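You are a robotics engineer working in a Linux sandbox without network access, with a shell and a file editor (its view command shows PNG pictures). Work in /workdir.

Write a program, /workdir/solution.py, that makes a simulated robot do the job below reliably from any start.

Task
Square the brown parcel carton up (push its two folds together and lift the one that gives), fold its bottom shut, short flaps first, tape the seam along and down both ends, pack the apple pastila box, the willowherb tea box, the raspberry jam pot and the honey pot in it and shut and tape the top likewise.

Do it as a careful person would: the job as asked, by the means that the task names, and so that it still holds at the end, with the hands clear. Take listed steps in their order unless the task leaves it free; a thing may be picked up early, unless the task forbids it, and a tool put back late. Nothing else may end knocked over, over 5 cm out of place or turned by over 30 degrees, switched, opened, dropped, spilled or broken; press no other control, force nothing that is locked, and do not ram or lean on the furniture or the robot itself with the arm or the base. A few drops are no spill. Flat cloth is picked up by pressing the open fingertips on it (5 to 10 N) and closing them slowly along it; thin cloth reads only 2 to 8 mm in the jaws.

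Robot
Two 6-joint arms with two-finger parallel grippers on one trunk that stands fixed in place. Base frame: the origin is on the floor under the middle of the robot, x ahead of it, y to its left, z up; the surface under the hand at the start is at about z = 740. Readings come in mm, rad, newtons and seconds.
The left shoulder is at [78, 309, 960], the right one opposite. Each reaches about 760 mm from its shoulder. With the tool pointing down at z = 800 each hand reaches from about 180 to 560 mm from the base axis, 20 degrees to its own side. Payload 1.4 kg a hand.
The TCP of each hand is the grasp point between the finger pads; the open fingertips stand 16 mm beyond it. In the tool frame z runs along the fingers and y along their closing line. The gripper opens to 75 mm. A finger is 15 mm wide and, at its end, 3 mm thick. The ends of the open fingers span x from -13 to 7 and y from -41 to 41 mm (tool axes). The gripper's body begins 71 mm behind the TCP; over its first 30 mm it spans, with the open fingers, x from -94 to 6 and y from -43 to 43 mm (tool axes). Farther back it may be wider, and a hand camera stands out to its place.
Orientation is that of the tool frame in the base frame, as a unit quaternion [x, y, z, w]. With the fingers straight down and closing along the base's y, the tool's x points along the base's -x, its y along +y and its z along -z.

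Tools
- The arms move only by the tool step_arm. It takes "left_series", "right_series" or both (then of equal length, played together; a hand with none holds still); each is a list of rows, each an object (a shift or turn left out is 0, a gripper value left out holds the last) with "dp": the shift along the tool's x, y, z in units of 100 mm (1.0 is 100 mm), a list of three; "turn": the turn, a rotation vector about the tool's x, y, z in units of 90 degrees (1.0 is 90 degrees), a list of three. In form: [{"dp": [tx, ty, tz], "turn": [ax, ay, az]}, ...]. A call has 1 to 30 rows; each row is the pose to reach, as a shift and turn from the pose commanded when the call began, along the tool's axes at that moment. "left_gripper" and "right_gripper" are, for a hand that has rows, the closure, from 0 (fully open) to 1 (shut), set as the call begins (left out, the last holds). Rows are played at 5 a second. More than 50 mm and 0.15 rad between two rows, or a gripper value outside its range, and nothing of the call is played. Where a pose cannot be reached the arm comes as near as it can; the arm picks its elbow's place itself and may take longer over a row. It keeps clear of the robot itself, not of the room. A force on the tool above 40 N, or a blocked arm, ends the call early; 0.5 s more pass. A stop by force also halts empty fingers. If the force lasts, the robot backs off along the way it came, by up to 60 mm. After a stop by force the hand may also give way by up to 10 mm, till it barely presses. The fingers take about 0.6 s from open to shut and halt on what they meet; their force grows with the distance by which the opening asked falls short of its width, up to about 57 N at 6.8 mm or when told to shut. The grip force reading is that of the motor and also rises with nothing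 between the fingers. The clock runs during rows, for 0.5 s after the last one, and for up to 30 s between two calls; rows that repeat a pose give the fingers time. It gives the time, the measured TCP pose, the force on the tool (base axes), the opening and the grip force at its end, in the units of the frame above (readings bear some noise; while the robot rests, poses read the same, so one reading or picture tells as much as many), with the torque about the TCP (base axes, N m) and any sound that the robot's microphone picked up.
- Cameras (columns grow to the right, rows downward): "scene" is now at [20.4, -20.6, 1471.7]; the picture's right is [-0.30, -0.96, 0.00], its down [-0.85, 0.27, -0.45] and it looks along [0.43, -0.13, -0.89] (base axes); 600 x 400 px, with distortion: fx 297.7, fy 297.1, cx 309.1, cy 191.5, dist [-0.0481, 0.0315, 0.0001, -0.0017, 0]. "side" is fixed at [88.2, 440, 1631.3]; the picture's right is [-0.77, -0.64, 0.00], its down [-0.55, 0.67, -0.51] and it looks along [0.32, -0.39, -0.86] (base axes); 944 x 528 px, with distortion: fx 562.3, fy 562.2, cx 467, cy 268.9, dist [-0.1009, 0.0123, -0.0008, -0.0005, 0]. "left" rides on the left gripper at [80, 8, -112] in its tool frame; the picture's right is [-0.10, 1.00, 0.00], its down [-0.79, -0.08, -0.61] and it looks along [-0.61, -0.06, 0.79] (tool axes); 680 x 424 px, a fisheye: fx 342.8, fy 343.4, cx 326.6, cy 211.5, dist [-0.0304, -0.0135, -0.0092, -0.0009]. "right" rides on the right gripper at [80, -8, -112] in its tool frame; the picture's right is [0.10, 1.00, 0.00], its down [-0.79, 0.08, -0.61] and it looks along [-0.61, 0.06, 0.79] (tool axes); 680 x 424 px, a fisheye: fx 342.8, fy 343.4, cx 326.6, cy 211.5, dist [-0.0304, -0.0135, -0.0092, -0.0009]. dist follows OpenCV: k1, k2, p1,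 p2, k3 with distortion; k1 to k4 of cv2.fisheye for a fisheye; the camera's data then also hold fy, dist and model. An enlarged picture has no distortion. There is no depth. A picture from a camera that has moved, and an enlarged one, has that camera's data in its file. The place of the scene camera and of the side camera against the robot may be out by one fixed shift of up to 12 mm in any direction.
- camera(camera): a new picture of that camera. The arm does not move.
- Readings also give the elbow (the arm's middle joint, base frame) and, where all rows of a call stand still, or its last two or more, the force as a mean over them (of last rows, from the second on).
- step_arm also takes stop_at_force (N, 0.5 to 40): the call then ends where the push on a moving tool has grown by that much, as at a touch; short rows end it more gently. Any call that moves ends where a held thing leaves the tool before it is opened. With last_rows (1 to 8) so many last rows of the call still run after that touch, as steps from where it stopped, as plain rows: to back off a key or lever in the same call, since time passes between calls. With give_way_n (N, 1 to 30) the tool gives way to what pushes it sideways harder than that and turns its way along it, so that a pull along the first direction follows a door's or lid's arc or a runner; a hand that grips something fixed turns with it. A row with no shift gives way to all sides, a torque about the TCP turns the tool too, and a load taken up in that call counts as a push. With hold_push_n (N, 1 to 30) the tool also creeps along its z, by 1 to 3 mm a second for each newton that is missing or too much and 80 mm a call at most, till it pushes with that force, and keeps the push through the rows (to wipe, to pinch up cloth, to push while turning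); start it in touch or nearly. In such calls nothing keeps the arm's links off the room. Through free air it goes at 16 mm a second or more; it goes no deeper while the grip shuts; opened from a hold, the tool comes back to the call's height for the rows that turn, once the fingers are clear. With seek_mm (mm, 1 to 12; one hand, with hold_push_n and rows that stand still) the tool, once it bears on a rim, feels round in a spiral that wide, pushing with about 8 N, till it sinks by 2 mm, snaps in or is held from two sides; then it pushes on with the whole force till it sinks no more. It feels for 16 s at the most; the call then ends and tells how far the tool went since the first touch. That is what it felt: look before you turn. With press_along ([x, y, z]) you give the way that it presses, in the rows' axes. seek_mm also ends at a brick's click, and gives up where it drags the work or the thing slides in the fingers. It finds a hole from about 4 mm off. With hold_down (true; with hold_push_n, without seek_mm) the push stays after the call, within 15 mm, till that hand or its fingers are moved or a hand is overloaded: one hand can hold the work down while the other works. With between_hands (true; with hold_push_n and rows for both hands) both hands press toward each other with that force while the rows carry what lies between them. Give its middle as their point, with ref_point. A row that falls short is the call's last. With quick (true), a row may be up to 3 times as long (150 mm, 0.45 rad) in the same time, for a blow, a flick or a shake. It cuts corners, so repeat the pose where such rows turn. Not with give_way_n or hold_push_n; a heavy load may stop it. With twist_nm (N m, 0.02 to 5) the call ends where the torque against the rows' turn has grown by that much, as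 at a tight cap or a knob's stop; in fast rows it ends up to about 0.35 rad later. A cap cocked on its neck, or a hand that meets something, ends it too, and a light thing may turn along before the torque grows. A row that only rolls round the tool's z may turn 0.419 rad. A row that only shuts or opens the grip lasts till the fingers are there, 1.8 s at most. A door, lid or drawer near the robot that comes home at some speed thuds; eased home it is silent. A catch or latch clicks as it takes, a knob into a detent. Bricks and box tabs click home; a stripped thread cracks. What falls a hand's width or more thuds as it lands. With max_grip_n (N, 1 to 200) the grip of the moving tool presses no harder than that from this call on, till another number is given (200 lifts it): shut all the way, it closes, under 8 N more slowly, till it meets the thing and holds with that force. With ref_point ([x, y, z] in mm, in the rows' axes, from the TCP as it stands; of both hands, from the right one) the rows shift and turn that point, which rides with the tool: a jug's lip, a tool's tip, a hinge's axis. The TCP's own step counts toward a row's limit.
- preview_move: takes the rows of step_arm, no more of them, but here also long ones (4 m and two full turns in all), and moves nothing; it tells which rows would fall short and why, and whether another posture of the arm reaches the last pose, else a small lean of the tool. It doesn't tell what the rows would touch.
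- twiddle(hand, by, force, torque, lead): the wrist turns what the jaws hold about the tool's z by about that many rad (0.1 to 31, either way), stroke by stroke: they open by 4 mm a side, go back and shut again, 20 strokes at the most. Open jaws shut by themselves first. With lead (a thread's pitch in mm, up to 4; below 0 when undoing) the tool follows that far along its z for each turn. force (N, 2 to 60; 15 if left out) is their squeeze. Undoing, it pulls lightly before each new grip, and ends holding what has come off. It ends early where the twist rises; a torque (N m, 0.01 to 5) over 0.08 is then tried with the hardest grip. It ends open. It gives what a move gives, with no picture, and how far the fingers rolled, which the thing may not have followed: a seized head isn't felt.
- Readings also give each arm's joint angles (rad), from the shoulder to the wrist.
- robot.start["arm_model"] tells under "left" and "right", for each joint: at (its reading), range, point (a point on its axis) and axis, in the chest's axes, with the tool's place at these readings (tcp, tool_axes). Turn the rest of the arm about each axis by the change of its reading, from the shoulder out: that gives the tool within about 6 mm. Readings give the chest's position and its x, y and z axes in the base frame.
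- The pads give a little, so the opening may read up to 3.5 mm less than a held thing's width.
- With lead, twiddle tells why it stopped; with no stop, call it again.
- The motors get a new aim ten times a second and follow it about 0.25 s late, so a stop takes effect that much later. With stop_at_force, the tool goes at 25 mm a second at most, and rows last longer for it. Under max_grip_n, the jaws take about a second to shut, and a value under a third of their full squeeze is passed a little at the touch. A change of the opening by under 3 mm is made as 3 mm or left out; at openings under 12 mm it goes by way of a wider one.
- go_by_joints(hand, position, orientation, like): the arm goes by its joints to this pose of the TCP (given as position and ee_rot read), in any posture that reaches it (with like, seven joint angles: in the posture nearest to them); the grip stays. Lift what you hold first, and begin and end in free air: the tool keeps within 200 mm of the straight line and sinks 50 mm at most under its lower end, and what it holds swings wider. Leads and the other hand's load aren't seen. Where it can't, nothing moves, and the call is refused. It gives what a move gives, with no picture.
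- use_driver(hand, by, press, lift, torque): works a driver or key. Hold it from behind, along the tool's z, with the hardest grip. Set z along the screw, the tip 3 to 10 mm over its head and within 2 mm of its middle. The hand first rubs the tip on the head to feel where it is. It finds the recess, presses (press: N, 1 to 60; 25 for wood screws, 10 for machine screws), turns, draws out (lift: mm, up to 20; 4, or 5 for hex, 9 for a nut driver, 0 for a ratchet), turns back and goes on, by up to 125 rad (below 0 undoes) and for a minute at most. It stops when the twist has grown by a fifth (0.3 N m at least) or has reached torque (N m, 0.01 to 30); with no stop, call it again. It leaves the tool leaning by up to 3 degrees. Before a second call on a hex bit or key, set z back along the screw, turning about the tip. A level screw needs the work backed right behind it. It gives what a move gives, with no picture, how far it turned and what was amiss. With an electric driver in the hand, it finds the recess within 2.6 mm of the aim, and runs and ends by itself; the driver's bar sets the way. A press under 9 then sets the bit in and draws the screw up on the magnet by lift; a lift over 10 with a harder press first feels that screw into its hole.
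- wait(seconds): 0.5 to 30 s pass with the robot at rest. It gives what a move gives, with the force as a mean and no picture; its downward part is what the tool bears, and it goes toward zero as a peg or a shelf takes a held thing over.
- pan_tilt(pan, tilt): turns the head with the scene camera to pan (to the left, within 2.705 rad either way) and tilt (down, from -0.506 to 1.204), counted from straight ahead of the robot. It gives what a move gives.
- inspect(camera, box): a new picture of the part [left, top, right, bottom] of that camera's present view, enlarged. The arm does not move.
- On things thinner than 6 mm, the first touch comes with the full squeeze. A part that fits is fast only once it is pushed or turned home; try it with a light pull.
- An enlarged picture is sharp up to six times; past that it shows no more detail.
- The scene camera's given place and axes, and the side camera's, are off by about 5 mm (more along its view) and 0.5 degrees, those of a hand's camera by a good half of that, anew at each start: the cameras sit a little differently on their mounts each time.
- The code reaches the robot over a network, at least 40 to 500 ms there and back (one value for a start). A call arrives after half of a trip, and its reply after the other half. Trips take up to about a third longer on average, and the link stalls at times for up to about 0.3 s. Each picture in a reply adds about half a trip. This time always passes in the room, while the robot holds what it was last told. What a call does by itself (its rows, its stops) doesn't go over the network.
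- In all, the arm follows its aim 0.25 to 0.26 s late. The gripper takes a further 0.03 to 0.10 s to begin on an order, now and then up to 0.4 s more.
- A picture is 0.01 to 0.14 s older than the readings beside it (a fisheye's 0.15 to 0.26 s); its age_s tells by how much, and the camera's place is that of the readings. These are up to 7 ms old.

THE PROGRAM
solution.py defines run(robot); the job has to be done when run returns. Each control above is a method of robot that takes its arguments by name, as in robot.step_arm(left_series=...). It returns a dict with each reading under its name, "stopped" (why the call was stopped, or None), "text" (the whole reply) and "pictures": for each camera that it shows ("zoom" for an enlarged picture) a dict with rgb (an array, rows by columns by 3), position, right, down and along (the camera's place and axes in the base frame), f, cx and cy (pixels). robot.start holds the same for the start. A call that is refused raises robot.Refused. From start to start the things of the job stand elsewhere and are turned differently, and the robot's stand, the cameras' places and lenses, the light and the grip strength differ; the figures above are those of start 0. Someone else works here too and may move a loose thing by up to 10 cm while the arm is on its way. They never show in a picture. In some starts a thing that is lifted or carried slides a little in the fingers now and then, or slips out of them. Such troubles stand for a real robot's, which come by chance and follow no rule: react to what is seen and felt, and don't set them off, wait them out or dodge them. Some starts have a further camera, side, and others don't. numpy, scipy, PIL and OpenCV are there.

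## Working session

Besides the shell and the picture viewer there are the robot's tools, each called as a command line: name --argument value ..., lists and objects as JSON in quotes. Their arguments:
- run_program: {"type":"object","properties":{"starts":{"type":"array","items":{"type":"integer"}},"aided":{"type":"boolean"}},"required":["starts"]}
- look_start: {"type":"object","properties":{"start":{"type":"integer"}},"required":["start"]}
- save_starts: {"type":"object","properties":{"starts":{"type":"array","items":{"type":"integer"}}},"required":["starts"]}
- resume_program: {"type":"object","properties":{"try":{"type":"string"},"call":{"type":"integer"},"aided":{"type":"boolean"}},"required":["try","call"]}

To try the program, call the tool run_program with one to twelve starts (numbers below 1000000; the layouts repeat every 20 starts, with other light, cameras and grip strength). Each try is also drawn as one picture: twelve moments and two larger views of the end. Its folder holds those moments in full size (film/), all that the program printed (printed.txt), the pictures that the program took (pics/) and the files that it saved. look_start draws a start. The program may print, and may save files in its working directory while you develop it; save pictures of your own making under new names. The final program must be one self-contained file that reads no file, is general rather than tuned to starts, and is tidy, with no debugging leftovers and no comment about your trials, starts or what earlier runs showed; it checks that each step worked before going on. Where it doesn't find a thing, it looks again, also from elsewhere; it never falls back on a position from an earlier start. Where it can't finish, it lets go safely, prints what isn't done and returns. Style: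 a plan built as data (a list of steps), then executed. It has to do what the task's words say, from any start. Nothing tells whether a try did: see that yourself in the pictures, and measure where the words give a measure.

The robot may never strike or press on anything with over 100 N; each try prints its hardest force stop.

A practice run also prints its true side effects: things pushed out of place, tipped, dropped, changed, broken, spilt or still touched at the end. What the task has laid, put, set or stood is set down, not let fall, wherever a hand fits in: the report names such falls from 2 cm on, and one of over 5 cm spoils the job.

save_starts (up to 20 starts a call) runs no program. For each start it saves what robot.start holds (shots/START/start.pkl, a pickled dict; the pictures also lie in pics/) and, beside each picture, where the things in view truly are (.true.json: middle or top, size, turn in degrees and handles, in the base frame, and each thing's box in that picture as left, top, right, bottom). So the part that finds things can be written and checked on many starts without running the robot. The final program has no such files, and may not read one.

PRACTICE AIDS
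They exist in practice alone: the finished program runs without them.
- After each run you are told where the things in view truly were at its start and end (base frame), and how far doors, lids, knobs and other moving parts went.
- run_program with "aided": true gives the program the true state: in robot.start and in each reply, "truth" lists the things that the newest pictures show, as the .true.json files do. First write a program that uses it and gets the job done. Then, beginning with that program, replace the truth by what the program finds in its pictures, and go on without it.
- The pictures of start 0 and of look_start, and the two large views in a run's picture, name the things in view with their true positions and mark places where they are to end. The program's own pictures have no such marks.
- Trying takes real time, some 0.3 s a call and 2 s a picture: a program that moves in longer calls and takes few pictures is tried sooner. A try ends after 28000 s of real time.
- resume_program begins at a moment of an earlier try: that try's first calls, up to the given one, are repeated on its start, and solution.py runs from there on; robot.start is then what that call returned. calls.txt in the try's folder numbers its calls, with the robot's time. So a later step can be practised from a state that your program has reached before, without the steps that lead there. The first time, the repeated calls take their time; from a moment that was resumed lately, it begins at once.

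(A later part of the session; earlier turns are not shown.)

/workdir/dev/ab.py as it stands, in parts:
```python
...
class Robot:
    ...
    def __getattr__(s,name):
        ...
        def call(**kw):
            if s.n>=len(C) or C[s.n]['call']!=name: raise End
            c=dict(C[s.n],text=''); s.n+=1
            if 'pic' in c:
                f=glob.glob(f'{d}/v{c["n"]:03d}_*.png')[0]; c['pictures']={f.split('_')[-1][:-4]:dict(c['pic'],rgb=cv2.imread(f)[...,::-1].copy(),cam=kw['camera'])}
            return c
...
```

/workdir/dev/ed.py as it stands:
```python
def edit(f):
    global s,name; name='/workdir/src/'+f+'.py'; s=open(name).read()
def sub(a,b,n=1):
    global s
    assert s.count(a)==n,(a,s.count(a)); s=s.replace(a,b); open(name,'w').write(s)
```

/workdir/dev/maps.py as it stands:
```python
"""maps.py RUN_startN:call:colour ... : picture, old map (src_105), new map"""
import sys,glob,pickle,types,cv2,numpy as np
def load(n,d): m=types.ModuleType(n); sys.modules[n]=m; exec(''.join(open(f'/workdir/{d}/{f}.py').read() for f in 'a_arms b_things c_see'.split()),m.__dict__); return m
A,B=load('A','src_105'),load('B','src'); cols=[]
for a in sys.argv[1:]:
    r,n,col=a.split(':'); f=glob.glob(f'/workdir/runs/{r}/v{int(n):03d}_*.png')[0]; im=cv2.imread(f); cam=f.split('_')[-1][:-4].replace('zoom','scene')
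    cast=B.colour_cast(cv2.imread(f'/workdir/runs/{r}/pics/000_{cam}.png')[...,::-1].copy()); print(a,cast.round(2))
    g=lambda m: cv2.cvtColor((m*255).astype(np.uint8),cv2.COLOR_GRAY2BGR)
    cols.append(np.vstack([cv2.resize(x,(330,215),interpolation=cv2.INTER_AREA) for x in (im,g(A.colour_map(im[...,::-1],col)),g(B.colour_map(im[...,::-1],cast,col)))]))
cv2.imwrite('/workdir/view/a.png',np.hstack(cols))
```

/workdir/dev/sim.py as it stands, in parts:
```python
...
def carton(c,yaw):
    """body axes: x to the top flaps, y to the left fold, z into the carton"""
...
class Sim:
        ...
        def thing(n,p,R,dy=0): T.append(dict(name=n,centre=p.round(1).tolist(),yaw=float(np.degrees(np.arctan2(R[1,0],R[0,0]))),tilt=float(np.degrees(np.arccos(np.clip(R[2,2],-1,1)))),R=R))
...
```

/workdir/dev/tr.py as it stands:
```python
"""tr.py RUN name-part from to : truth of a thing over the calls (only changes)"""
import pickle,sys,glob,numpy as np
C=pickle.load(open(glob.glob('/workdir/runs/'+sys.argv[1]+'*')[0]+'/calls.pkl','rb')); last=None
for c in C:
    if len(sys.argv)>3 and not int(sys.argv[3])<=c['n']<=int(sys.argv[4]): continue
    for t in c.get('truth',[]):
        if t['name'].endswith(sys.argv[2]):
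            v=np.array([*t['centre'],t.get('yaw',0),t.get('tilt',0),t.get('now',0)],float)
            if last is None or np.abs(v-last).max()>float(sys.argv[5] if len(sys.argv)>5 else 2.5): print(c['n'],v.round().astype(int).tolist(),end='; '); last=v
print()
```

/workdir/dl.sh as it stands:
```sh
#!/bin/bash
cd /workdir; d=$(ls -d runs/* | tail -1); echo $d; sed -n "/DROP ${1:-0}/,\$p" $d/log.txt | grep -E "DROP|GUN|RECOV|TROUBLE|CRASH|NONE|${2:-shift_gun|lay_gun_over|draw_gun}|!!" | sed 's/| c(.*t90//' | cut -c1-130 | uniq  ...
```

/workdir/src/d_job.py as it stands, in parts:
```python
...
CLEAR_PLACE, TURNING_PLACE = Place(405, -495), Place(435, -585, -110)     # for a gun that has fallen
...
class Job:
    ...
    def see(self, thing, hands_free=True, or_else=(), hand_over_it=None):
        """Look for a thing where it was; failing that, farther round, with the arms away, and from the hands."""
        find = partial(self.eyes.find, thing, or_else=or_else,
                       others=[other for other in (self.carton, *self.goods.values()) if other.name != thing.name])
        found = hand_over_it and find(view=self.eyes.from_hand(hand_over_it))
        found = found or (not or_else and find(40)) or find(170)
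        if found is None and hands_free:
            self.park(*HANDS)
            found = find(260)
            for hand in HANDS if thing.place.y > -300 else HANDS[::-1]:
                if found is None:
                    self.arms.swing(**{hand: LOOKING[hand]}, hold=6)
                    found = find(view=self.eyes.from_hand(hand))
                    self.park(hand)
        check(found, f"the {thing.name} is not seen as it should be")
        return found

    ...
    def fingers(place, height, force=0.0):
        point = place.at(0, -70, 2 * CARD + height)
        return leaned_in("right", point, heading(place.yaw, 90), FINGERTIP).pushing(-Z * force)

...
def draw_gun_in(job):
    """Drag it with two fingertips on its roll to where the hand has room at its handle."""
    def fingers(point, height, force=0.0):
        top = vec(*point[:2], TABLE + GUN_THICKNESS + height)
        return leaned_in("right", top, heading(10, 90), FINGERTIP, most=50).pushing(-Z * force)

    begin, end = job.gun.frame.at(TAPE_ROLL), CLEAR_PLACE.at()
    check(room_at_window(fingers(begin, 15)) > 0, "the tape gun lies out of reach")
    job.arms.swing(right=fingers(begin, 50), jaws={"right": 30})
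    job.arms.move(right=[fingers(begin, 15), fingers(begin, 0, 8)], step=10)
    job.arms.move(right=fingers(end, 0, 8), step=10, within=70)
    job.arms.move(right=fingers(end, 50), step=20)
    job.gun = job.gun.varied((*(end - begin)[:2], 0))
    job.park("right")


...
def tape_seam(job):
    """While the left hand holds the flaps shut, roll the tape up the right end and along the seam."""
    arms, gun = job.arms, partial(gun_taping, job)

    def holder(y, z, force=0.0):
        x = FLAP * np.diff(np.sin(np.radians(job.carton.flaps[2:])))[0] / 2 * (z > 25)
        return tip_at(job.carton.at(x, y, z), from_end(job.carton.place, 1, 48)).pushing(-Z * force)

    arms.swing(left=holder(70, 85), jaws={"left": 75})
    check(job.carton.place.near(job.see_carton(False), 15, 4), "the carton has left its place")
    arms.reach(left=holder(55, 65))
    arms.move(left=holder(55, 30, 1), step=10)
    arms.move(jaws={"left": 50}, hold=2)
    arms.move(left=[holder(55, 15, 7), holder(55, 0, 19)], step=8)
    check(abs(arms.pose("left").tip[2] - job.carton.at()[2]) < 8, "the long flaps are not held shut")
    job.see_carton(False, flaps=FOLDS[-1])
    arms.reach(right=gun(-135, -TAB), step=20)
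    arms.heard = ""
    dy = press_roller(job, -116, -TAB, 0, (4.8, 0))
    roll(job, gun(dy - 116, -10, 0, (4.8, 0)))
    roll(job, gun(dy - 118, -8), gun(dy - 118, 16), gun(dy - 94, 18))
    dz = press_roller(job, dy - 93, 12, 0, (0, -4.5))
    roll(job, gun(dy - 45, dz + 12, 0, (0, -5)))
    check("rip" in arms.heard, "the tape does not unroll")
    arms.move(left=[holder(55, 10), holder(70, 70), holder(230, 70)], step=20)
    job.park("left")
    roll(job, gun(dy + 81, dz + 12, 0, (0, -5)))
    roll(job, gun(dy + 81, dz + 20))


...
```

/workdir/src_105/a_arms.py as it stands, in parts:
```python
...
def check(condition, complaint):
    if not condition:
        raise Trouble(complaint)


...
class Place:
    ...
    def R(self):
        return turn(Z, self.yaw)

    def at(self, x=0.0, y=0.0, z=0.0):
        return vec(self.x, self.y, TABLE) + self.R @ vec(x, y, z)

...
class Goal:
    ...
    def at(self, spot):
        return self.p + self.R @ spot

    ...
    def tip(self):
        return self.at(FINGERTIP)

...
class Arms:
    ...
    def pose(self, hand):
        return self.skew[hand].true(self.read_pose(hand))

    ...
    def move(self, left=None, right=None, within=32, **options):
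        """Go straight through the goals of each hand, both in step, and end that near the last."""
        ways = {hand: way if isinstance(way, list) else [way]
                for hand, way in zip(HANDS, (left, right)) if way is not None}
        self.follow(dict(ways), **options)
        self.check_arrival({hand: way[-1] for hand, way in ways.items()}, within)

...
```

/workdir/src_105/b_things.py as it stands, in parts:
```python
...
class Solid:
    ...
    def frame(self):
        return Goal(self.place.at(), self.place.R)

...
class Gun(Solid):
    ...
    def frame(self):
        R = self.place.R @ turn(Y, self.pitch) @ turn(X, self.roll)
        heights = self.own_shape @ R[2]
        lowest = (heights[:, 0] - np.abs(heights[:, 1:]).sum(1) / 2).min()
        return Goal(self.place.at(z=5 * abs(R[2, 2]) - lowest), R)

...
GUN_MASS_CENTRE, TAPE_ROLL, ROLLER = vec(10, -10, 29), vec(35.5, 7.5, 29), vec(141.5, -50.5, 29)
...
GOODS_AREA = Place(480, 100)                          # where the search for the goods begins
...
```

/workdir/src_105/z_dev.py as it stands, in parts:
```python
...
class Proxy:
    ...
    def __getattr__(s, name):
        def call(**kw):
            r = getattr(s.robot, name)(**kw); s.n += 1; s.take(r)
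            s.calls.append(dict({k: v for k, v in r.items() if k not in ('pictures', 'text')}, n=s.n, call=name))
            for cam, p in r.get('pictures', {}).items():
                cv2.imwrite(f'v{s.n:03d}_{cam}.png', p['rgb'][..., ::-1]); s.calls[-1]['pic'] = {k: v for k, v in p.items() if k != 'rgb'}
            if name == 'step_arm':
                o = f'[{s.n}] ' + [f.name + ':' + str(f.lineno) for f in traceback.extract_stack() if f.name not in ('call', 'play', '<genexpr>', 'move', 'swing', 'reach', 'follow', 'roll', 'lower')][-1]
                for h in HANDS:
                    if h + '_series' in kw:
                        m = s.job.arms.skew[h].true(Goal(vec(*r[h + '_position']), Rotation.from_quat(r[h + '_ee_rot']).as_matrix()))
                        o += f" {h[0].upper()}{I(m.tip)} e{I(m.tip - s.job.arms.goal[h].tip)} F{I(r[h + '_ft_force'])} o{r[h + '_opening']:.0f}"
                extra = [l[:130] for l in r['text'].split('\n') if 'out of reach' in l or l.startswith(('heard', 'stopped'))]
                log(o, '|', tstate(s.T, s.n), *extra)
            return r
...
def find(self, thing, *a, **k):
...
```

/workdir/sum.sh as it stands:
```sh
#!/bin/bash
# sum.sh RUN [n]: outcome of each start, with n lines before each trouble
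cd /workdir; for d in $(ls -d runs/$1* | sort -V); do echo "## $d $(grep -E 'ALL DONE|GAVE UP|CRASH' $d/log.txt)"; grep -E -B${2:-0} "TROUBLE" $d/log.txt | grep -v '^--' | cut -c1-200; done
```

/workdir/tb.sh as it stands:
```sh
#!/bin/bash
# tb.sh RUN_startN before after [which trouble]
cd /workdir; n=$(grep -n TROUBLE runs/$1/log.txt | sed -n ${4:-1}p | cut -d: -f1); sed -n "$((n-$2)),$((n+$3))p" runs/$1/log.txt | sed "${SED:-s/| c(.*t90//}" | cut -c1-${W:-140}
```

View /workdir/view/a.png

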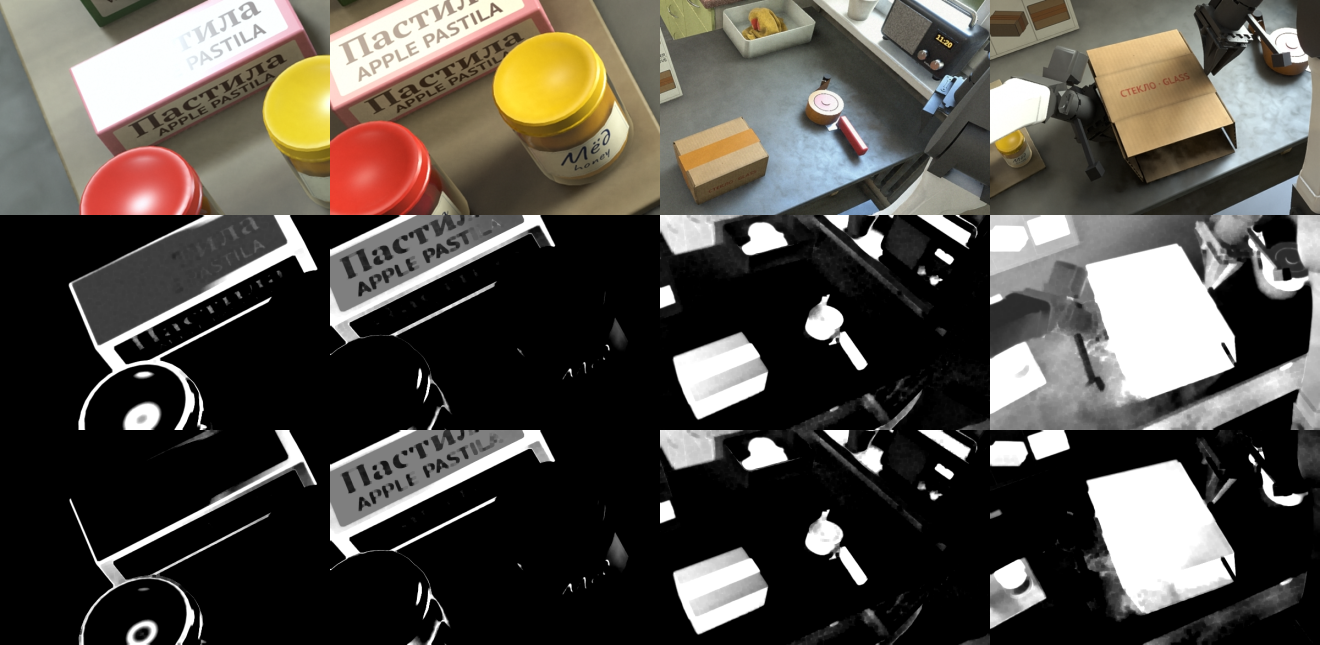

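```bash
cd /workdir && cat > /tmp/e.py <<'E'
exec(open('/workdir/dev/ed.py').read()); edit('d_job')
sub("(not or_else and find(40))","(not or_else and thing.place != GOODS_AREA and find(40))")
E
python3 /tmp/e.py; sed -i "s/if k not in ('pictures', 'text')}, n=s.n, call=name))/if k not in ('pictures', 'text')}, n=s.n, call=name, text=r.get('text', '') * ('out of reach' in r.get('text', ''))))/" src/z_dev.py; sed -i "s/c=dict(C\[s.n\],text='')/c={'text':'',**C[s.n]}/" dev/ab.py; ./mk.sh see
```

```text
(no output)
```

run_program --starts '[2046,2053,2092,2070,2036]' --aided true

```text
start 2046: the program ran to its end; ended at 1235 s after 496 calls; force stops 0; side effects: none; picture: runs/116_start2046/film.png
truly, at the start (base frame, mm): brown parcel carton middle [432.0, -151.0, 742.0], turned -80.0 degrees; apple pastila box middle [479.0, 97.0, 765.0], turned -73.0 degrees; brown parcel carton inside top [388.0, -159.0, 813.0], turned -80.0 degrees; willowherb tea box middle [560.0, 121.0, 783.0], turned -73.0 degrees; raspberry jam pot middle [382.0, 113.0, 785.0], turned -73.0 degrees; honey pot middle [408.0, 29.0, 785.0], turned -73.0 degrees; brown parcel carton left bottom flap middle [346.0, -136.0, 748.0], turned to 0.0 degrees (shut 90.0, open 0.0); brown parcel carton front bottom flap middle [347.0, -166.0, 742.0], turned to 0.0 degrees (shut 90.0, open 0.0); brown parcel carton back bottom flap middle [372.0, -304.0, 751.0], turned to 0.0 degrees (shut 90.0, open 0.0); brown parcel carton left wall middle [427.0, -121.0, 748.0], turned to 2.0 degrees (shut 90.0, open 0.0); brown parcel carton right bottom flap middle [381.0, -333.0, 744.0], turned to -0.0 degrees (shut 90.0, open 0.0); brown parcel carton back wall middle [457.0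, -289.0, 751.0], turned to 178.0 degrees (shut 90.0, open 0.0); brown parcel carton right wall middle [462.0, -318.0, 744.0], turned to 2.0 degrees (shut 90.0, open 0.0); brown parcel carton left top flap middle [508.0, -107.0, 748.0], turned to 0.0 degrees (shut 90.0, open 0.0); brown parcel carton front top flap middle [517.0, -136.0, 742.0], turned to 0.0 degrees (shut 90.0, open 0.0); brown parcel carton back top flap middle [542.0, -273.0, 751.0], turned to 0.0 degrees (shut 90.0, open 0.0)
truly, at the end (base frame, mm): brown parcel carton middle [517.0, -180.0, 792.0], turned -91.0 degrees; apple pastila box middle [411.0, -133.0, 765.0], turned -91.0 degrees; brown parcel carton inside top [445.0, -179.0, 748.0], turned -91.0 degrees; willowherb tea box middle [476.0, -122.0, 782.0], turned -94.0 degrees; raspberry jam pot middle [412.0, -236.0, 784.0], turned -58.0 degrees; honey pot middle [475.0, -240.0, 784.0], turned 124.0 degrees; radio tuning knob middle [391.0, -803.0, 946.0], turned to 0.0 degrees (shut 0.0, open 270.0); red tape gun middle [449.0, -574.0, 769.0], turned -7.0 degrees; radio middle [490.0, -854.0, 986.0], turned 180.0 degrees; brown parcel carton right wall middle [443.0, -281.0, 792.0], turned to 89.9 degrees (shut 90.0, open 0.0); brown parcel carton right top flap middle [444.0, -245.0, 839.0], turned to 90.0 degrees (shut 90.0, open 0.0)
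truly, parts that move: brown parcel carton left bottom flap turns from 90 (shut) to 0 (open) degrees: 0 at the start, -0.2 to 104.8 on the way, 89.7 at the end; brown parcel carton front bottom flap turns from 90 (shut) to 0 (open) degrees: 0 at the start, -1.5 to 90.3 on the way, 90 at the end; brown parcel carton back bottom flap turns from 90 (shut) to 0 (open) degrees: 0 at the start, -4 to 90.3 on the way, 90 at the end; brown parcel carton left wall turns from 90 (shut) to 0 (open) degrees: 2 at the start, 2 to 135 on the way, 89.9 at the end; brown parcel carton right bottom flap turns from 90 (shut) to 0 (open) degrees: -0 at the start, -0 to 108.9 on the way, 89.7 at the end; brown parcel carton back wall turns from 90 (shut) to 0 (open) degrees: 178 at the start, 45 to 178 on the way, 90.1 at the end; brown parcel carton right wall turns from 90 (shut) to 0 (open) degrees: 2 at the start, 2 to 135 on the way, 89.9 at the end; brown parcel carton left top flap turns from 90 (shut) to 0 (open) degrees: 0 at the start, 0 to 105.7 on the way, 90 at the end

start 2053: the program ran to its end; ended at 909 s after 435 calls; force stops 0; side effects: none; picture: runs/116_start2053/film.png
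truly, at the start (base frame, mm): brown parcel carton middle [415.0, -167.0, 742.0], turned -106.0 degrees; apple pastila box middle [526.0, 127.0, 765.0], turned -81.0 degrees; brown parcel carton inside top [372.0, -155.0, 813.0], turned -106.0 degrees; willowherb tea box middle [609.0, 141.0, 783.0], turned -81.0 degrees; raspberry jam pot middle [433.0, 156.0, 785.0], turned -81.0 degrees; honey pot middle [447.0, 70.0, 785.0], turned -81.0 degrees; brown parcel carton left bottom flap middle [344.0, -115.0, 748.0], turned to 0.0 degrees (shut 90.0, open 0.0); brown parcel carton front bottom flap middle [332.0, -143.0, 742.0], turned to 0.0 degrees (shut 90.0, open 0.0); brown parcel carton back bottom flap middle [294.0, -278.0, 751.0], turned to 0.0 degrees (shut 90.0, open 0.0); brown parcel carton left wall middle [423.0, -138.0, 748.0], turned to 2.0 degrees (shut 90.0, open 0.0); brown parcel carton back wall middle [377.0, -302.0, 751.0], turned to 178.0 degrees (shut 90.0, open 0.0); parcel goods board middle [519.0, 126.0, 744.0], turned -81.0 degrees; brown parcel carton left top flap middle [502.0, -161.0, 748.0], turned to 0.0 degrees (shut 90.0, open 0.0); brown parcel carton front top flap middle [498.0, -191.0, 742.0], turned to 0.0 degrees (shut 90.0, open 0.0); brown parcel carton back top flap middle [460.0, -325.0, 751.0], turned to 0.0 degrees (shut 90.0, open 0.0)
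truly, at the end (base frame, mm): brown parcel carton middle [507.0, -186.0, 792.0], turned -91.0 degrees; apple pastila box middle [402.0, -139.0, 765.0], turned -92.0 degrees; brown parcel carton inside top [435.0, -185.0, 748.0], turned -91.0 degrees; willowherb tea box middle [461.0, -130.0, 782.0], turned -94.0 degrees; raspberry jam pot middle [403.0, -239.0, 784.0], turned -59.0 degrees; honey pot middle [467.0, -239.0, 784.0], turned 121.0 degrees; radio tuning knob middle [392.0, -802.0, 946.0], turned to 0.0 degrees (shut 0.0, open 270.0); radio volume knob middle [438.0, -802.0, 946.0], turned to 0.0 degrees (shut 0.0, open 270.0); red tape gun middle [442.0, -559.0, 769.0], turned -13.0 degrees; radio middle [490.0, -854.0, 986.0], turned -180.0 degrees; brown parcel carton right wall middle [432.0, -286.0, 792.0], turned to 89.8 degrees (shut 90.0, open 0.0); brown parcel carton right top flap middle [433.0, -251.0, 839.0], turned to 90.0 degrees (shut 90.0, open 0.0)
truly, parts that move: brown parcel carton left bottom flap turns from 90 (shut) to 0 (open) degrees: 0 at the start, -1.3 to 107.4 on the way, 89.7 at the end; brown parcel carton front bottom flap turns from 90 (shut) to 0 (open) degrees: 0 at the start, 0 to 90.3 on the way, 90 at the end; brown parcel carton back bottom flap turns from 90 (shut) to 0 (open) degrees: 0 at the start, -3.9 to 90.3 on the way, 90 at the end; brown parcel carton left wall turns from 90 (shut) to 0 (open) degrees: 2 at the start, 2 to 135 on the way, 89.8 at the end; brown parcel carton back wall turns from 90 (shut) to 0 (open) degrees: 178 at the start, 45 to 178 on the way, 90.2 at the end; brown parcel carton left top flap turns from 90 (shut) to 0 (open) degrees: 0 at the start, -0.2 to 105.2 on the way,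 90 at the end; brown parcel carton front top flap turns from 90 (shut) to 0 (open) degrees: 0 at the start, -2.4 to 90.3 on the way, 90.3 at the end; brown parcel carton back top flap turns from 90 (shut) to 0 (open) degrees: 0 at the start, -0.6 to 90.3 on the way, 90.3 at the end

start 2092: the program ran to its end; ended at 1194 s after 509 calls; force stops 1, the hardest at 40 N; side effects: none; picture: runs/116_start2092/film.png
truly, at the start (base frame, mm): brown parcel carton middle [465.0, -168.0, 742.0], turned -107.0 degrees; apple pastila box middle [497.0, 122.0, 765.0], turned -86.0 degrees; brown parcel carton inside top [423.0, -155.0, 813.0], turned -107.0 degrees; willowherb tea box middle [581.0, 128.0, 783.0], turned -86.0 degrees; raspberry jam pot middle [406.0, 160.0, 785.0], turned -86.0 degrees; honey pot middle [412.0, 72.0, 785.0], turned -86.0 degrees; brown parcel carton back bottom flap middle [342.0, -276.0, 751.0], turned to 0.0 degrees (shut 90.0, open 0.0); brown parcel carton front bottom flap middle [383.0, -142.0, 742.0], turned to 0.0 degrees (shut 90.0, open 0.0); brown parcel carton back wall middle [424.0, -301.0, 751.0], turned to 178.0 degrees (shut 90.0, open 0.0); brown parcel carton right bottom flap middle [337.0, -306.0, 744.0], turned to -0.0 degrees (shut 90.0, open 0.0); brown parcel carton left bottom flap middle [395.0, -115.0, 748.0], turned to 0.0 degrees (shut 90.0, open 0.0); brown parcel carton left wall middle [474.0, -139.0, 748.0], turned to 2.0 degrees (shut 90.0, open 0.0); brown parcel carton back top flap middle [507.0, -327.0, 751.0], turned to 0.0 degrees (shut 90.0, open 0.0); brown parcel carton front top flap middle [548.0, -193.0, 742.0], turned to 0.0 degrees (shut 90.0, open 0.0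); brown parcel carton left top flap middle [553.0, -163.0, 748.0], turned to 0.0 degrees (shut 90.0, open 0.0); red tape gun middle [494.0, -564.0, 769.0], turned 5.0 degrees
truly, at the end (base frame, mm): brown parcel carton middle [509.0, -181.0, 792.0], turned -89.0 degrees; apple pastila box middle [405.0, -139.0, 765.0], turned -90.0 degrees; brown parcel carton inside top [437.0, -182.0, 748.0], turned -89.0 degrees; willowherb tea box middle [460.0, -126.0, 782.0], turned -91.0 degrees; raspberry jam pot middle [405.0, -244.0, 784.0], turned -68.0 degrees; honey pot middle [471.0, -240.0, 784.0], turned 117.0 degrees; radio tuning knob middle [391.0, -803.0, 946.0], turned to 0.0 degrees (shut 0.0, open 270.0); radio volume knob middle [438.0, -803.0, 946.0], turned to 0.0 degrees (shut 0.0, open 270.0); red tape gun middle [494.0, -565.0, 769.0], turned 6.0 degrees; radio middle [490.0, -854.0, 986.0], turned 180.0 degrees; brown parcel carton right wall middle [438.0, -284.0, 792.0], turned to 89.7 degrees (shut 90.0, open 0.0); brown parcel carton right top flap middle [438.0, -248.0, 839.0], turned to 90.0 degrees (shut 90.0, open 0.0)
truly, parts that move: brown parcel carton back bottom flap turns from 90 (shut) to 0 (open) degrees: 0 at the start, -4.2 to 90.1 on the way, 90 at the end; brown parcel carton front bottom flap turns from 90 (shut) to 0 (open) degrees: 0 at the start, -0.1 to 90.4 on the way, 90 at the end; brown parcel carton back wall turns from 90 (shut) to 0 (open) degrees: 178 at the start, 45 to 178 on the way, 90.3 at the end; brown parcel carton right bottom flap turns from 90 (shut) to 0 (open) degrees: -0 at the start, -0 to 112.5 on the way, 89.7 at the end; brown parcel carton left bottom flap turns from 90 (shut) to 0 (open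) degrees: 0 at the start, -1.3 to 106.5 on the way, 89.7 at the end; brown parcel carton left wall turns from 90 (shut) to 0 (open) degrees: 2 at the start, 2 to 135 on the way, 89.7 at the end; brown parcel carton back top flap turns from 90 (shut) to 0 (open) degrees: 0 at the start, -1.5 to 90.3 on the way, 90.3 at the end; brown parcel carton front top flap turns from 90 (shut) to 0 (open) degrees: 0 at the start, -1.4 to 90.3 on the way, 90.3 at the end

start 2070: the program ran to its end; ended at 377 s after 200 calls; force stops 0; side effects: none; picture: runs/116_start2070/film.png
truly, at the start (base frame, mm): brown parcel carton middle [439.0, -137.0, 742.0], turned -79.0 degrees; apple pastila box middle [507.0, 97.0, 765.0], turned -80.0 degrees; brown parcel carton inside top [396.0, -146.0, 813.0], turned -79.0 degrees; willowherb tea box middle [590.0, 111.0, 783.0], turned -80.0 degrees; raspberry jam pot middle [413.0, 126.0, 785.0], turned -80.0 degrees; honey pot middle [428.0, 39.0, 785.0], turned -80.0 degrees; brown parcel carton left bottom flap middle [353.0, -123.0, 748.0], turned to 0.0 degrees (shut 90.0, open 0.0); brown parcel carton front bottom flap middle [355.0, -154.0, 742.0], turned to 0.0 degrees (shut 90.0, open 0.0); brown parcel carton left wall middle [434.0, -107.0, 748.0], turned to 2.0 degrees (shut 90.0, open 0.0); brown parcel carton back bottom flap middle [382.0, -291.0, 751.0], turned to 0.0 degrees (shut 90.0, open 0.0); brown parcel carton right bottom flap middle [392.0, -320.0, 744.0], turned to -0.0 degrees (shut 90.0, open 0.0); brown parcel carton back wall middle [467.0, -274.0, 751.0], turned to 178.0 degrees (shut 90.0, open 0.0); brown parcel carton left top flap middle [514.0, -91.0, 748.0],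 turned to 0.0 degrees (shut 90.0, open 0.0); brown parcel carton right wall middle [473.0, -304.0, 744.0], turned to 2.0 degrees (shut 90.0, open 0.0); brown parcel carton front top flap middle [524.0, -120.0, 742.0], turned to 0.0 degrees (shut 90.0, open 0.0); brown parcel carton back top flap middle [552.0, -257.0, 751.0], turned to 0.0 degrees (shut 90.0, open 0.0)
truly, at the end (base frame, mm): brown parcel carton middle [421.0, -174.0, 742.0], turned -100.0 degrees; apple pastila box middle [507.0, 97.0, 765.0], turned -80.0 degrees; brown parcel carton inside top [377.0, -166.0, 813.0], turned -100.0 degrees; willowherb tea box middle [590.0, 111.0, 783.0], turned -80.0 degrees; raspberry jam pot middle [413.0, 126.0, 785.0], turned -80.0 degrees; honey pot middle [414.0, 46.0, 785.0], turned -84.0 degrees; radio tuning knob middle [392.0, -802.0, 946.0], turned to 0.0 degrees (shut 0.0, open 270.0); red tape gun middle [439.0, -605.0, 769.0], turned 37.0 degrees; radio volume knob middle [438.0, -802.0, 946.0], turned to 0.0 degrees (shut 0.0, open 270.0); brown parcel carton right bottom flap middle [315.0, -298.0, 800.0], turned to -0.0 degrees (shut 90.0, open 0.0); brown parcel carton right wall middle [396.0, -313.0, 800.0], turned to 55.4 degrees (shut 90.0, open 0.0); brown parcel carton back bottom flap middle [322.0, -237.0, 861.0], turned to 0.5 degrees (shut 90.0, open 0.0); brown parcel carton back wall middle [407.0, -252.0, 861.0], turned to 124.6 degrees (shut 90.0, open 0.0); radio middle [490.0, -854.0, 986.0], turned -180.0 degrees; brown parcel carton right top flap middle [477.0, -327.0, 800.0], turned to 0.0 degrees (shut 90.0, open 0.0); brown parcel carton back top flap middle [492.0, -267.0, 861.0], turned to 0.2 degrees (shut 90.0,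 open 0.0)
truly, parts that move: brown parcel carton left bottom flap turns from 90 (shut) to 0 (open) degrees: 0 at the start, 0 to 0 on the way, 0 at the end; brown parcel carton front bottom flap turns from 90 (shut) to 0 (open) degrees: 0 at the start, 0 to 1 on the way, 0.7 at the end; brown parcel carton left wall turns from 90 (shut) to 0 (open) degrees: 2 at the start, 2 to 108.8 on the way, 55.4 at the end; brown parcel carton back bottom flap turns from 90 (shut) to 0 (open) degrees: 0 at the start, 0 to 0.5 on the way, 0.5 at the end; brown parcel carton right bottom flap turns from 90 (shut) to 0 (open) degrees: -0 at the start, -0 to -0 on the way, -0 at the end; brown parcel carton back wall turns from 90 (shut) to 0 (open) degrees: 178 at the start, 71.2 to 178 on the way, 124.6 at the end; brown parcel carton left top flap turns from 90 (shut) to 0 (open) degrees: 0 at the start, 0 to 1.5 on the way, 1.4 at the end; brown parcel carton right wall turns from 90 (shut) to 0 (open) degrees: 2 at the start, 2 to 108.8 on the way, 55.4 at the end

start 2036: the program ran to its end; ended at 1263 s after 624 calls; force stops 0; side effects: none; picture: runs/116_start2036/film.png
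truly, at the start (base frame, mm): brown parcel carton middle [418.0, -167.0, 742.0], turned -98.0 degrees; apple pastila box middle [489.0, 128.0, 765.0], turned -94.0 degrees; brown parcel carton inside top [374.0, -162.0, 813.0], turned -98.0 degrees; willowherb tea box middle [573.0, 122.0, 783.0], turned -94.0 degrees; raspberry jam pot middle [404.0, 178.0, 785.0], turned -94.0 degrees; honey pot middle [398.0, 90.0, 785.0], turned -94.0 degrees; brown parcel carton left bottom flap middle [340.0, -127.0, 748.0], turned to 0.0 degrees (shut 90.0, open 0.0); brown parcel carton front bottom flap middle [332.0, -156.0, 742.0], turned to 0.0 degrees (shut 90.0, open 0.0); brown parcel carton left wall middle [422.0, -138.0, 748.0], turned to 2.0 degrees (shut 90.0, open 0.0); brown parcel carton back bottom flap middle [314.0, -295.0, 751.0], turned to 0.0 degrees (shut 90.0, open 0.0); parcel goods board middle [481.0, 128.0, 744.0], turned -94.0 degrees; brown parcel carton left top flap middle [504.0, -148.0, 748.0], turned to 0.0 degrees (shut 90.0, open 0.0); brown parcel carton back wall middle [400.0, -306.0, 751.0], turned to 178.0 degrees (shut 90.0, open 0.0); brown parcel carton front top flap middle [503.0, -179.0, 742.0], turned to 0.0 degrees (shut 90.0, open 0.0); brown parcel carton back top flap middle [485.0, -317.0, 751.0], turned to 0.0 degrees (shut 90.0, open 0.0)
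truly, at the end (base frame, mm): brown parcel carton middle [506.0, -181.0, 792.0], turned -89.0 degrees; apple pastila box middle [397.0, -141.0, 765.0], turned -88.0 degrees; brown parcel carton inside top [434.0, -182.0, 748.0], turned -89.0 degrees; willowherb tea box middle [458.0, -125.0, 782.0], turned -89.0 degrees; raspberry jam pot middle [397.0, -239.0, 784.0], turned -76.0 degrees; honey pot middle [464.0, -236.0, 784.0], turned 102.0 degrees; radio tuning knob middle [391.0, -803.0, 946.0], turned to 0.0 degrees (shut 0.0, open 270.0); red tape gun middle [423.0, -608.0, 769.0], turned 37.0 degrees; radio volume knob middle [438.0, -803.0, 946.0], turned to 0.0 degrees (shut 0.0, open 270.0); radio middle [490.0, -854.0, 986.0], turned 180.0 degrees; brown parcel carton right wall middle [435.0, -284.0, 792.0], turned to 89.9 degrees (shut 90.0, open 0.0); brown parcel carton right top flap middle [435.0, -249.0, 841.0], turned to 86.9 degrees (shut 90.0, open 0.0)
truly, parts that move: brown parcel carton left bottom flap turns from 90 (shut) to 0 (open) degrees: 0 at the start, -1.3 to 107.5 on the way, 89.7 at the end; brown parcel carton front bottom flap turns from 90 (shut) to 0 (open) degrees: 0 at the start, -0.5 to 90.3 on the way, 90 at the end; brown parcel carton left wall turns from 90 (shut) to 0 (open) degrees: 2 at the start, 2 to 135 on the way, 89.9 at the end; brown parcel carton back bottom flap turns from 90 (shut) to 0 (open) degrees: 0 at the start, -1.6 to 90.3 on the way, 90 at the end; brown parcel carton left top flap turns from 90 (shut) to 0 (open) degrees: 0 at the start, -3.6 to 106.1 on the way, 86.9 at the end; brown parcel carton back wall turns from 90 (shut) to 0 (open) degrees: 178 at the start, 45 to 178 on the way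, 90.1 at the end; brown parcel carton front top flap turns from 90 (shut) to 0 (open) degrees: 0 at the start, -1.4 to 90.3 on the way, 51.4 at the end; brown parcel carton back top flap turns from 90 (shut) to 0 (open) degrees: 0 at the start, -1.9 to 90.3 on the way, 51.4 at the end
```

```bash
cd /workdir && ./sum.sh 109 1
```

```text
ls: cannot access 'runs/109*': No such file or directory
```

```bash
cd /workdir; ./sum.sh 116 1 | sed 's/| c(.*t90//; s/; the commanded.*//' | cut -c1-150
```

```text
## runs/116_start2036 GAVE UP
[165] tape_seam:1496 L(426,-120,907) e(-8,5,-8) F(-1,2,21) o50 
TROUBLE shut and tape the bottom: the long flaps are not held shut
[434] tape_seam:1496 L(428,-118,840) e(-7,7,-8) F(0,-1,19) o50 
TROUBLE shut and tape the top: the long flaps are not held shut
[469] tape_seam:1496 L(428,-120,840) e(-6,5,-8) F(-1,0,20) o50 
TROUBLE shut and tape the top: the long flaps are not held shut
[505] tape_seam:1496 L(427,-117,838) e(-7,7,-10) F(1,0,21) o50 
TROUBLE shut and tape the top: the long flaps are not held shut
[539] tape_seam:1496 L(426,-117,838) e(-7,6,-10) F(1,0,20) o50 
TROUBLE shut and tape the top: the long flaps are not held shut
[573] tape_seam:1496 L(424,-117,838) e(-7,5,-10) F(0,0,20) o50 
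TROUBLE shut and tape the top: the long flaps are not held shut
[606] tape_seam:1496 L(425,-115,838) e(-6,8,-10) F(0,1,20) o50 
TROUBLE shut and tape the top: the long flaps are not held shut
## runs/116_start2046 === 48 @494 ALL DONE t=1226
[51] shift_gun:1335 R(379,-676,782) e(9,-6,36) F(0,3,12) o22 | c(432,-151,742) y10 t0
TROUBLE lay the tape gun ready: the right hand is held up
[396] . held (14,0,2)(0,-35,0) 0.47/0.09 0.22/0.90 0.23/0.90 0.27/0.43 0.21/0.89
TROUBLE shut and tape the top: the tape gun has slid in the fingers
## runs/116_start2053 === 48 @433 ALL DONE t=905
## runs/116_start2070 GAVE UP
[81] . see carton NONE 0.8/0.61 0.8/0.61
TROUBLE square the carton up: the carton is not seen as it should be
[102] . see carton NONE 0.8/0.54 0.8/0.54
TROUBLE square the carton up: the carton is not seen as it should be
[123] open_carton:1056 L(455,-75,776) e(28,-27,44) F(1,-2,16) o0 R(387,-338,864) e(0,0,-1) F(-1,0,1) o11 | c(428,-165,742) y-9 t0 lw62
TROUBLE square the carton up: the left hand is held up
[144] . see carton NONE 0.7/0.61 0.7/0.60
TROUBLE square the carton up: the carton is not seen as it should be
[165] open_carton:1056 L(431,-50,775) e(8,-11,43) F(-4,2,22) o0 R(380,-332,861) e(-2,0,-2) F(0,0,1) o19 | c(420,-152,742) y-8 t0 lw65
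TROUBLE square the carton up: the left hand is held up
[187] open_carton:1056 L(458,-63,776) e(34,-24,44) F(2,0,15) o0 R(381,-329,865) e(-1,0,1) F(0,1,1) o11 | c(421,-152,742) y-8 t0 lw65
TROUBLE square the carton up: the left hand is held up
## runs/116_start2092 === 48 @507 ALL DONE t=1186
[423] put_gun:1450 R(497,-576,1045) e(101,74,167) F(0,0,0) o0  heard: thud stopped in row 11 (right hand): the held thing left the tool
TROUBLE shut and tape the top: a move was stopped (stopped in row 11 (right hand): the held thing left the tool
[460] draw_gun_in:1363 R(447,-481,800) e(0,1,6) F(0,1,1) o30  stopped in row 6 (right hand): the force on the tool passed its limit at 40 N (the readi
TROUBLE put the tape gun back: a move was stopped (stopped in row 6 (right hand): the force on the tool passed its limit at 40 N (the readings are fro
```

```bash
cd /workdir && echo 2036; ./tb.sh 116_start2036 4 0 2; echo "z errors of the holder in all runs:"; grep -hE "tape_seam:[0-9]+ L.* o(49|50|51) " runs/10[4-8]*/log.txt runs/116*/log.txt | grep -E "F\([-0-9]+,[-0-9]+,(1[5-9]|2[0-9])\)" | sed -E 's/.*e\([-0-9]+,[-0-9]+,([-0-9]+)\).*/\1/' | sort -n | uniq -c | tr '\n' ';'; echo; echo 2046; ./tb.sh 116_start2046 9 12 1; echo 2092; ./tb.sh 116_start2092 6 12 2; python3 dev/tr.py 116_start2092 'gun' 422 480 6; python3 dev/tr.py 116_start2046 'gun' 0 70 4
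```

```text
2036
[431] tape_seam:1493 L(437,-123,913) e(0,2,0) F(-1,1,1) o75  bt42 ft37 lt86 rt86
[432] tape_seam:1494 L(438,-125,885) e(2,0,7) F(1,1,2) o75  bt44 ft41 lt86 rt86
[433] tape_seam:1495 L(438,-124,882) e(1,0,4) F(-2,0,2) o50  bt54 ft53 lt87 rt87
[434] tape_seam:1496 L(428,-118,840) e(-7,7,-8) F(0,-1,19) o50 
TROUBLE shut and tape the top: the long flaps are not held shut
z errors of the holder in all runs:
      4 -10;      3 -8;      1 -7;      6 -2;      4 -1;     11 0;      8 1;      8 2;      4 3;      3 5;
2046
[43] approach:951 R(359,-585,835) e(1,-2,2) F(-4,2,0) o62 | c(432,-151,742) y10 t0
[44] . see tape gun (439,-576,-6) err(-11,-5,0) 0.6/0.71 0.6/0.71
[45] shift_gun:1321 R(356,-584,807) e(-2,1,-1) F(-2,2,1) o62 | c(432,-151,742) y10 t0
[46] shift_gun:1322 R(356,-585,774) e(-1,1,1) F(0,0,1) o62 | c(432,-151,742) y10 t0
[47] shift_gun:1323 R(357,-586,749) e(-1,0,1) F(0,-1,0) o62 | c(432,-151,742) y10 t0
[48] shift_gun:1324 R(356,-584,746) e(-2,1,-2) F(0,0,2) o22 | c(432,-151,742) y10 t0
[49] shift_gun:1329 R(366,-589,787) e(8,-4,9) F(0,0,-2) o22 | c(432,-151,742) y10 t0
[50] shift_gun:1330 R(379,-673,789) e(9,-2,11) F(-2,3,-2) o22 | c(432,-151,742) y10 t0
[51] shift_gun:1335 R(379,-676,782) e(9,-6,36) F(0,3,12) o22 | c(432,-151,742) y10 t0
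TROUBLE lay the tape gun ready: the right hand is held up
[53] back_off:1624 R(379,-676,783) e(0,0,1) F(1,0,1) o38 | c(432,-151,742) y10 t0
[54] back_off:1627 R(381,-678,948) e(0,1,-3) F(3,-2,0) o38 | c(432,-151,742) y10 t0
[55] back_off:1631 R(373,-669,1061) e(1,0,-4) F(-2,1,-2) o38 | c(432,-151,742) y10 t0
[56] back_off:1632 R(227,-754,1070) e(-1,-1,4) F(-1,2,-1) o38 | c(432,-151,742) y10 t0
[57] park:945 R(190,-573,973) e(-1,-1,-1) F(1,-3,0) o38 | c(432,-151,742) y10 t0
[58] . see carton (425,-153,10) err(-7,-2,0) k2 f(0,0,0,0) 1.0/1.00 1.0/0.22 1.0/0.21 1.0/1.00
=== 1 @58 lay_gun t=140 cpu=8 retry
[59] . see tape gun (424,-616,39) err(-12,-4,1) 1.0/0.42 1.0/0.83 1.0/0.42 1.0/0.83
=== 2 @59 slide_flat_carton t=140 cpu=12
[60] approach:951 R(440,-220,833) e(3,2,1) F(-4,-1,0) o75 | c(432,-151,742) y10 t0
[61] . see carton (424,-154,10) err(-8,-3,0) k2 f(0,0,0,0) 0.7/1.00
[62] slide_flat_carton:1025 R(434,-221,753) e(-2,1,6) F(-1,0,9) o75 | c(432,-151,742) y10 t0
2092
[455] draw_gun_in:1364 R(428,-492,795) e(23,3,1) F(5,0,8) o30 
[456] draw_gun_in:1365 R(404,-496,842) e(-1,-1,-2) F(0,0,-2) o30 
[457] park:945 R(193,-572,974) e(1,1,-1) F(0,-1,0) o30 
[458] . see tape gun (479,-499,141) err(-1,1,1) 1.0/0.71 1.0/0.71 1.0/0.71 1.0/0.71
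[459] draw_gun_in:1362 R(448,-482,846) e(1,1,2) F(-1,1,0) o30 
[460] draw_gun_in:1363 R(447,-481,800) e(0,1,6) F(0,1,1) o30  stopped in row 6 (right hand): the force on the tool passed its limit at 40 N 
TROUBLE put the tape gun back: a move was stopped (stopped in row 6 (right hand): the force on the tool passed its limit at 40 N (the readin
[461] back_off:1624 R(447,-481,800) e(0,0,0) F(0,0,1) o46 
[462] back_off:1627 R(447,-483,948) e(-1,-1,-2) F(-2,0,-3) o46 
[463] back_off:1631 R(430,-476,1070) e(-4,2,1) F(-1,0,-2) o46 
[464] back_off:1632 R(214,-682,1069) e(-2,1,0) F(-1,4,-3) o46 
[465] park:945 R(191,-572,973) e(0,0,-1) F(1,-3,2) o46 
[466] . see carton (435,-182,1) err(-2,0,0) k89 f(90,90,90,90) 1.0/1.00 1.0/0.47 1.0/0.47 1.0/0.48
=== 47 @466 return_gun t=1098 cpu=46 retry
[467] . see tape gun (479,-499,141) err(-1,1,1) 1.0/0.73 1.0/0.73 1.0/0.73 1.0/0.73
[468] draw_gun_in:1362 R(447,-481,845) e(0,1,1) F(-3,1,0) o30 
[469] draw_gun_in:1363 R(447,-480,797) e(0,3,3) F(1,1,11) o30 
[470] draw_gun_in:1364 R(437,-490,798) e(32,5,4) F(4,2,10) o30 
[471] draw_gun_in:1365 R(406,-492,842) e(1,3,-2) F(0,0,-2) o30 
422 [439, -492, 1042, 70, 90, 0]; 423 [549, -559, 789, 122, 90, 0]; 444 [521, -576, 789, 139, 90, 0]; 450 [595, -501, 769, 116, 0, 0]; 455 [480, -500, 769, 140, 0, 0]; 470 [476, -504, 772, 140, 9, 0]; 471 [480, -499, 769, 141, 0, 0]; 476 [476, -503, 772, 141, 9, 0]; 477 [477, -499, 769, 139, 0, 0]; 
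1 [450, -571, 769, -6, 0, 0]; 50 [436, -610, 771, 38, 2, 0]; 
```

```bash
cd /workdir && cat > /tmp/e.py <<'E'
exec(open('/workdir/dev/ed.py').read()); edit('d_job')
sub('''check(abs(arms.pose("left").tip[2] - job.carton.at()[2]) < 8, "the long flaps are not held shut")''',
    '''check(-16 < arms.pose("left").tip[2] - job.carton.at()[2] < 8 + job.attempt, "the long flaps are not held shut")''')
sub('''    begin, end = job.gun.frame.at(TAPE_ROLL), CLEAR_PLACE.at()
''','''    begin, end = job.gun.frame.at(TAPE_ROLL), CLEAR_PLACE.at(min(60 * job.gun.place.R[0, 0], 0))
''')
sub('''    job.arms.move(right=[fingers(begin, 15), fingers(begin, 0, 8)], step=10)
''','''    job.arms.move(right=[fingers(begin, 0), fingers(begin, 0, 3), fingers(begin, 0, 8)], step=8)
''')
E
python3 /tmp/e.py; grep -E "see|TROU" runs/116_start2070/log.txt | sed -n 1,34p | cut -c1-120; python3 dev/maps.py $(ls runs/116_start2070/v*zoom.png | sed -E 's/.*v0*([0-9]+)_zoom.png/\1/' | awk '$1>=40 && $1<=103' | sed -n '1p;9p;11p;14p' | sed 's/.*/116_start2070:&:brown/')
```

```text
[4] . see carton (440,-142,11) err(1,-5,0) k2 f(0,0,0,0) 1.0/0.72 1.0/0.72
[40] . see carton (440,-142,11) err(1,-5,0) k2 f(0,0,0,0) 1.0/0.76 1.0/0.76
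[42] . see tape gun NONE 1.0/0.33 1.0/0.41
[43] . see tape gun NONE 1.0/0.46 1.0/0.24
[44] . see tape gun NONE 1.0/0.43 1.0/0.23
[45] see:922 R(390,-380,1046) e(1,2,-1) F(0,-1,0) o75 | c(439,-137,742) y11 t0
[46] . see tape gun (470,-555,6) err(-5,2,-2) 0.5/0.81
[49] . see tape gun (464,-562,7) err(-11,-5,-1) 0.6/0.52 0.6/0.52
[60] . see tape gun (427,-606,36) err(-12,-1,-1) 1.0/0.50 1.0/0.50
[62] . see carton (435,-138,11) err(-4,-1,0) k2 f(0,0,0,0) 0.6/0.94
[66] . see carton (429,-203,0) err(-5,-1,-1) k2 f(0,0,0,0) 0.7/0.89
[68] . see carton (429,-203,0) err(-5,-1,-1) k2 f(0,0,0,0) 0.9/0.68 0.9/0.68
[80] . see carton NONE 0.8/0.58 0.8/0.58
[81] . see carton NONE 0.8/0.61 0.8/0.61
TROUBLE square the carton up: the carton is not seen as it should be
[92] . see carton (412,-186,-4) err(-4,-1,-1) k64 f(0,0,0,0) 1.0/0.44 1.0/0.53 1.0/0.31 1.0/0.31
[94] . see carton (410,-186,-3) err(-6,-1,0) k65 f(0,0,0,0) 0.9/0.70 0.9/0.70
[101] . see carton NONE 0.7/0.59 0.8/0.49
[102] . see carton NONE 0.8/0.54 0.8/0.54
TROUBLE square the carton up: the carton is not seen as it should be
[113] . see carton NONE 1.0/0.29 1.0/0.47 1.0/0.11 1.0/0.29
[114] . see carton NONE 1.0/0.23 1.0/0.43 1.0/0.22 0.9/0.29
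[115] see:922 L(409,34,1047) e(2,-1,0) F(-1,1,-1) o16 | c(424,-161,742) y-7 t0 lw65
[116] . see carton (429,-169,-8) err(5,-8,-1) k66 f(0,0,0,0) 0.9/0.41 0.8/0.88 0.8/0.22 0.6/0.15
[119] . see carton (419,-162,-9) err(-5,-1,-2) k65 f(0,0,0,0) 0.9/0.67 0.9/0.67
TROUBLE square the carton up: the left hand is held up
[135] . see carton (425,-170,-12) err(-4,-2,-1) k65 f(0,0,0,0) 1.0/0.63 1.0/0.63 1.0/0.31 1.0/0.33
[137] . see carton (424,-170,-12) err(-5,-2,-1) k65 f(0,0,0,0) 1.0/0.65 1.0/0.65
[143] . see carton NONE 0.7/0.61 0.7/0.61
[144] . see carton NONE 0.7/0.61 0.7/0.60
TROUBLE square the carton up: the carton is not seen as it should be
[155] . see carton NONE 1.0/0.29 1.0/0.51 1.0/0.12 1.0/0.30
[156] . see carton NONE 1.0/0.18 1.0/0.45 1.0/0.21 0.9/0.30
[157] see:922 L(407,35,1046) e(0,1,-1) F(0,1,-1) o16 | c(420,-152,742) y-8 t0 lw65
116_start2070:40:brown [1.04 0.98 0.98]
116_start2070:66:brown [1.04 0.98 0.98]
116_start2070:80:brown [1.04 0.98 0.98]
116_start2070:94:brown [1.04 0.98 0.98]
```

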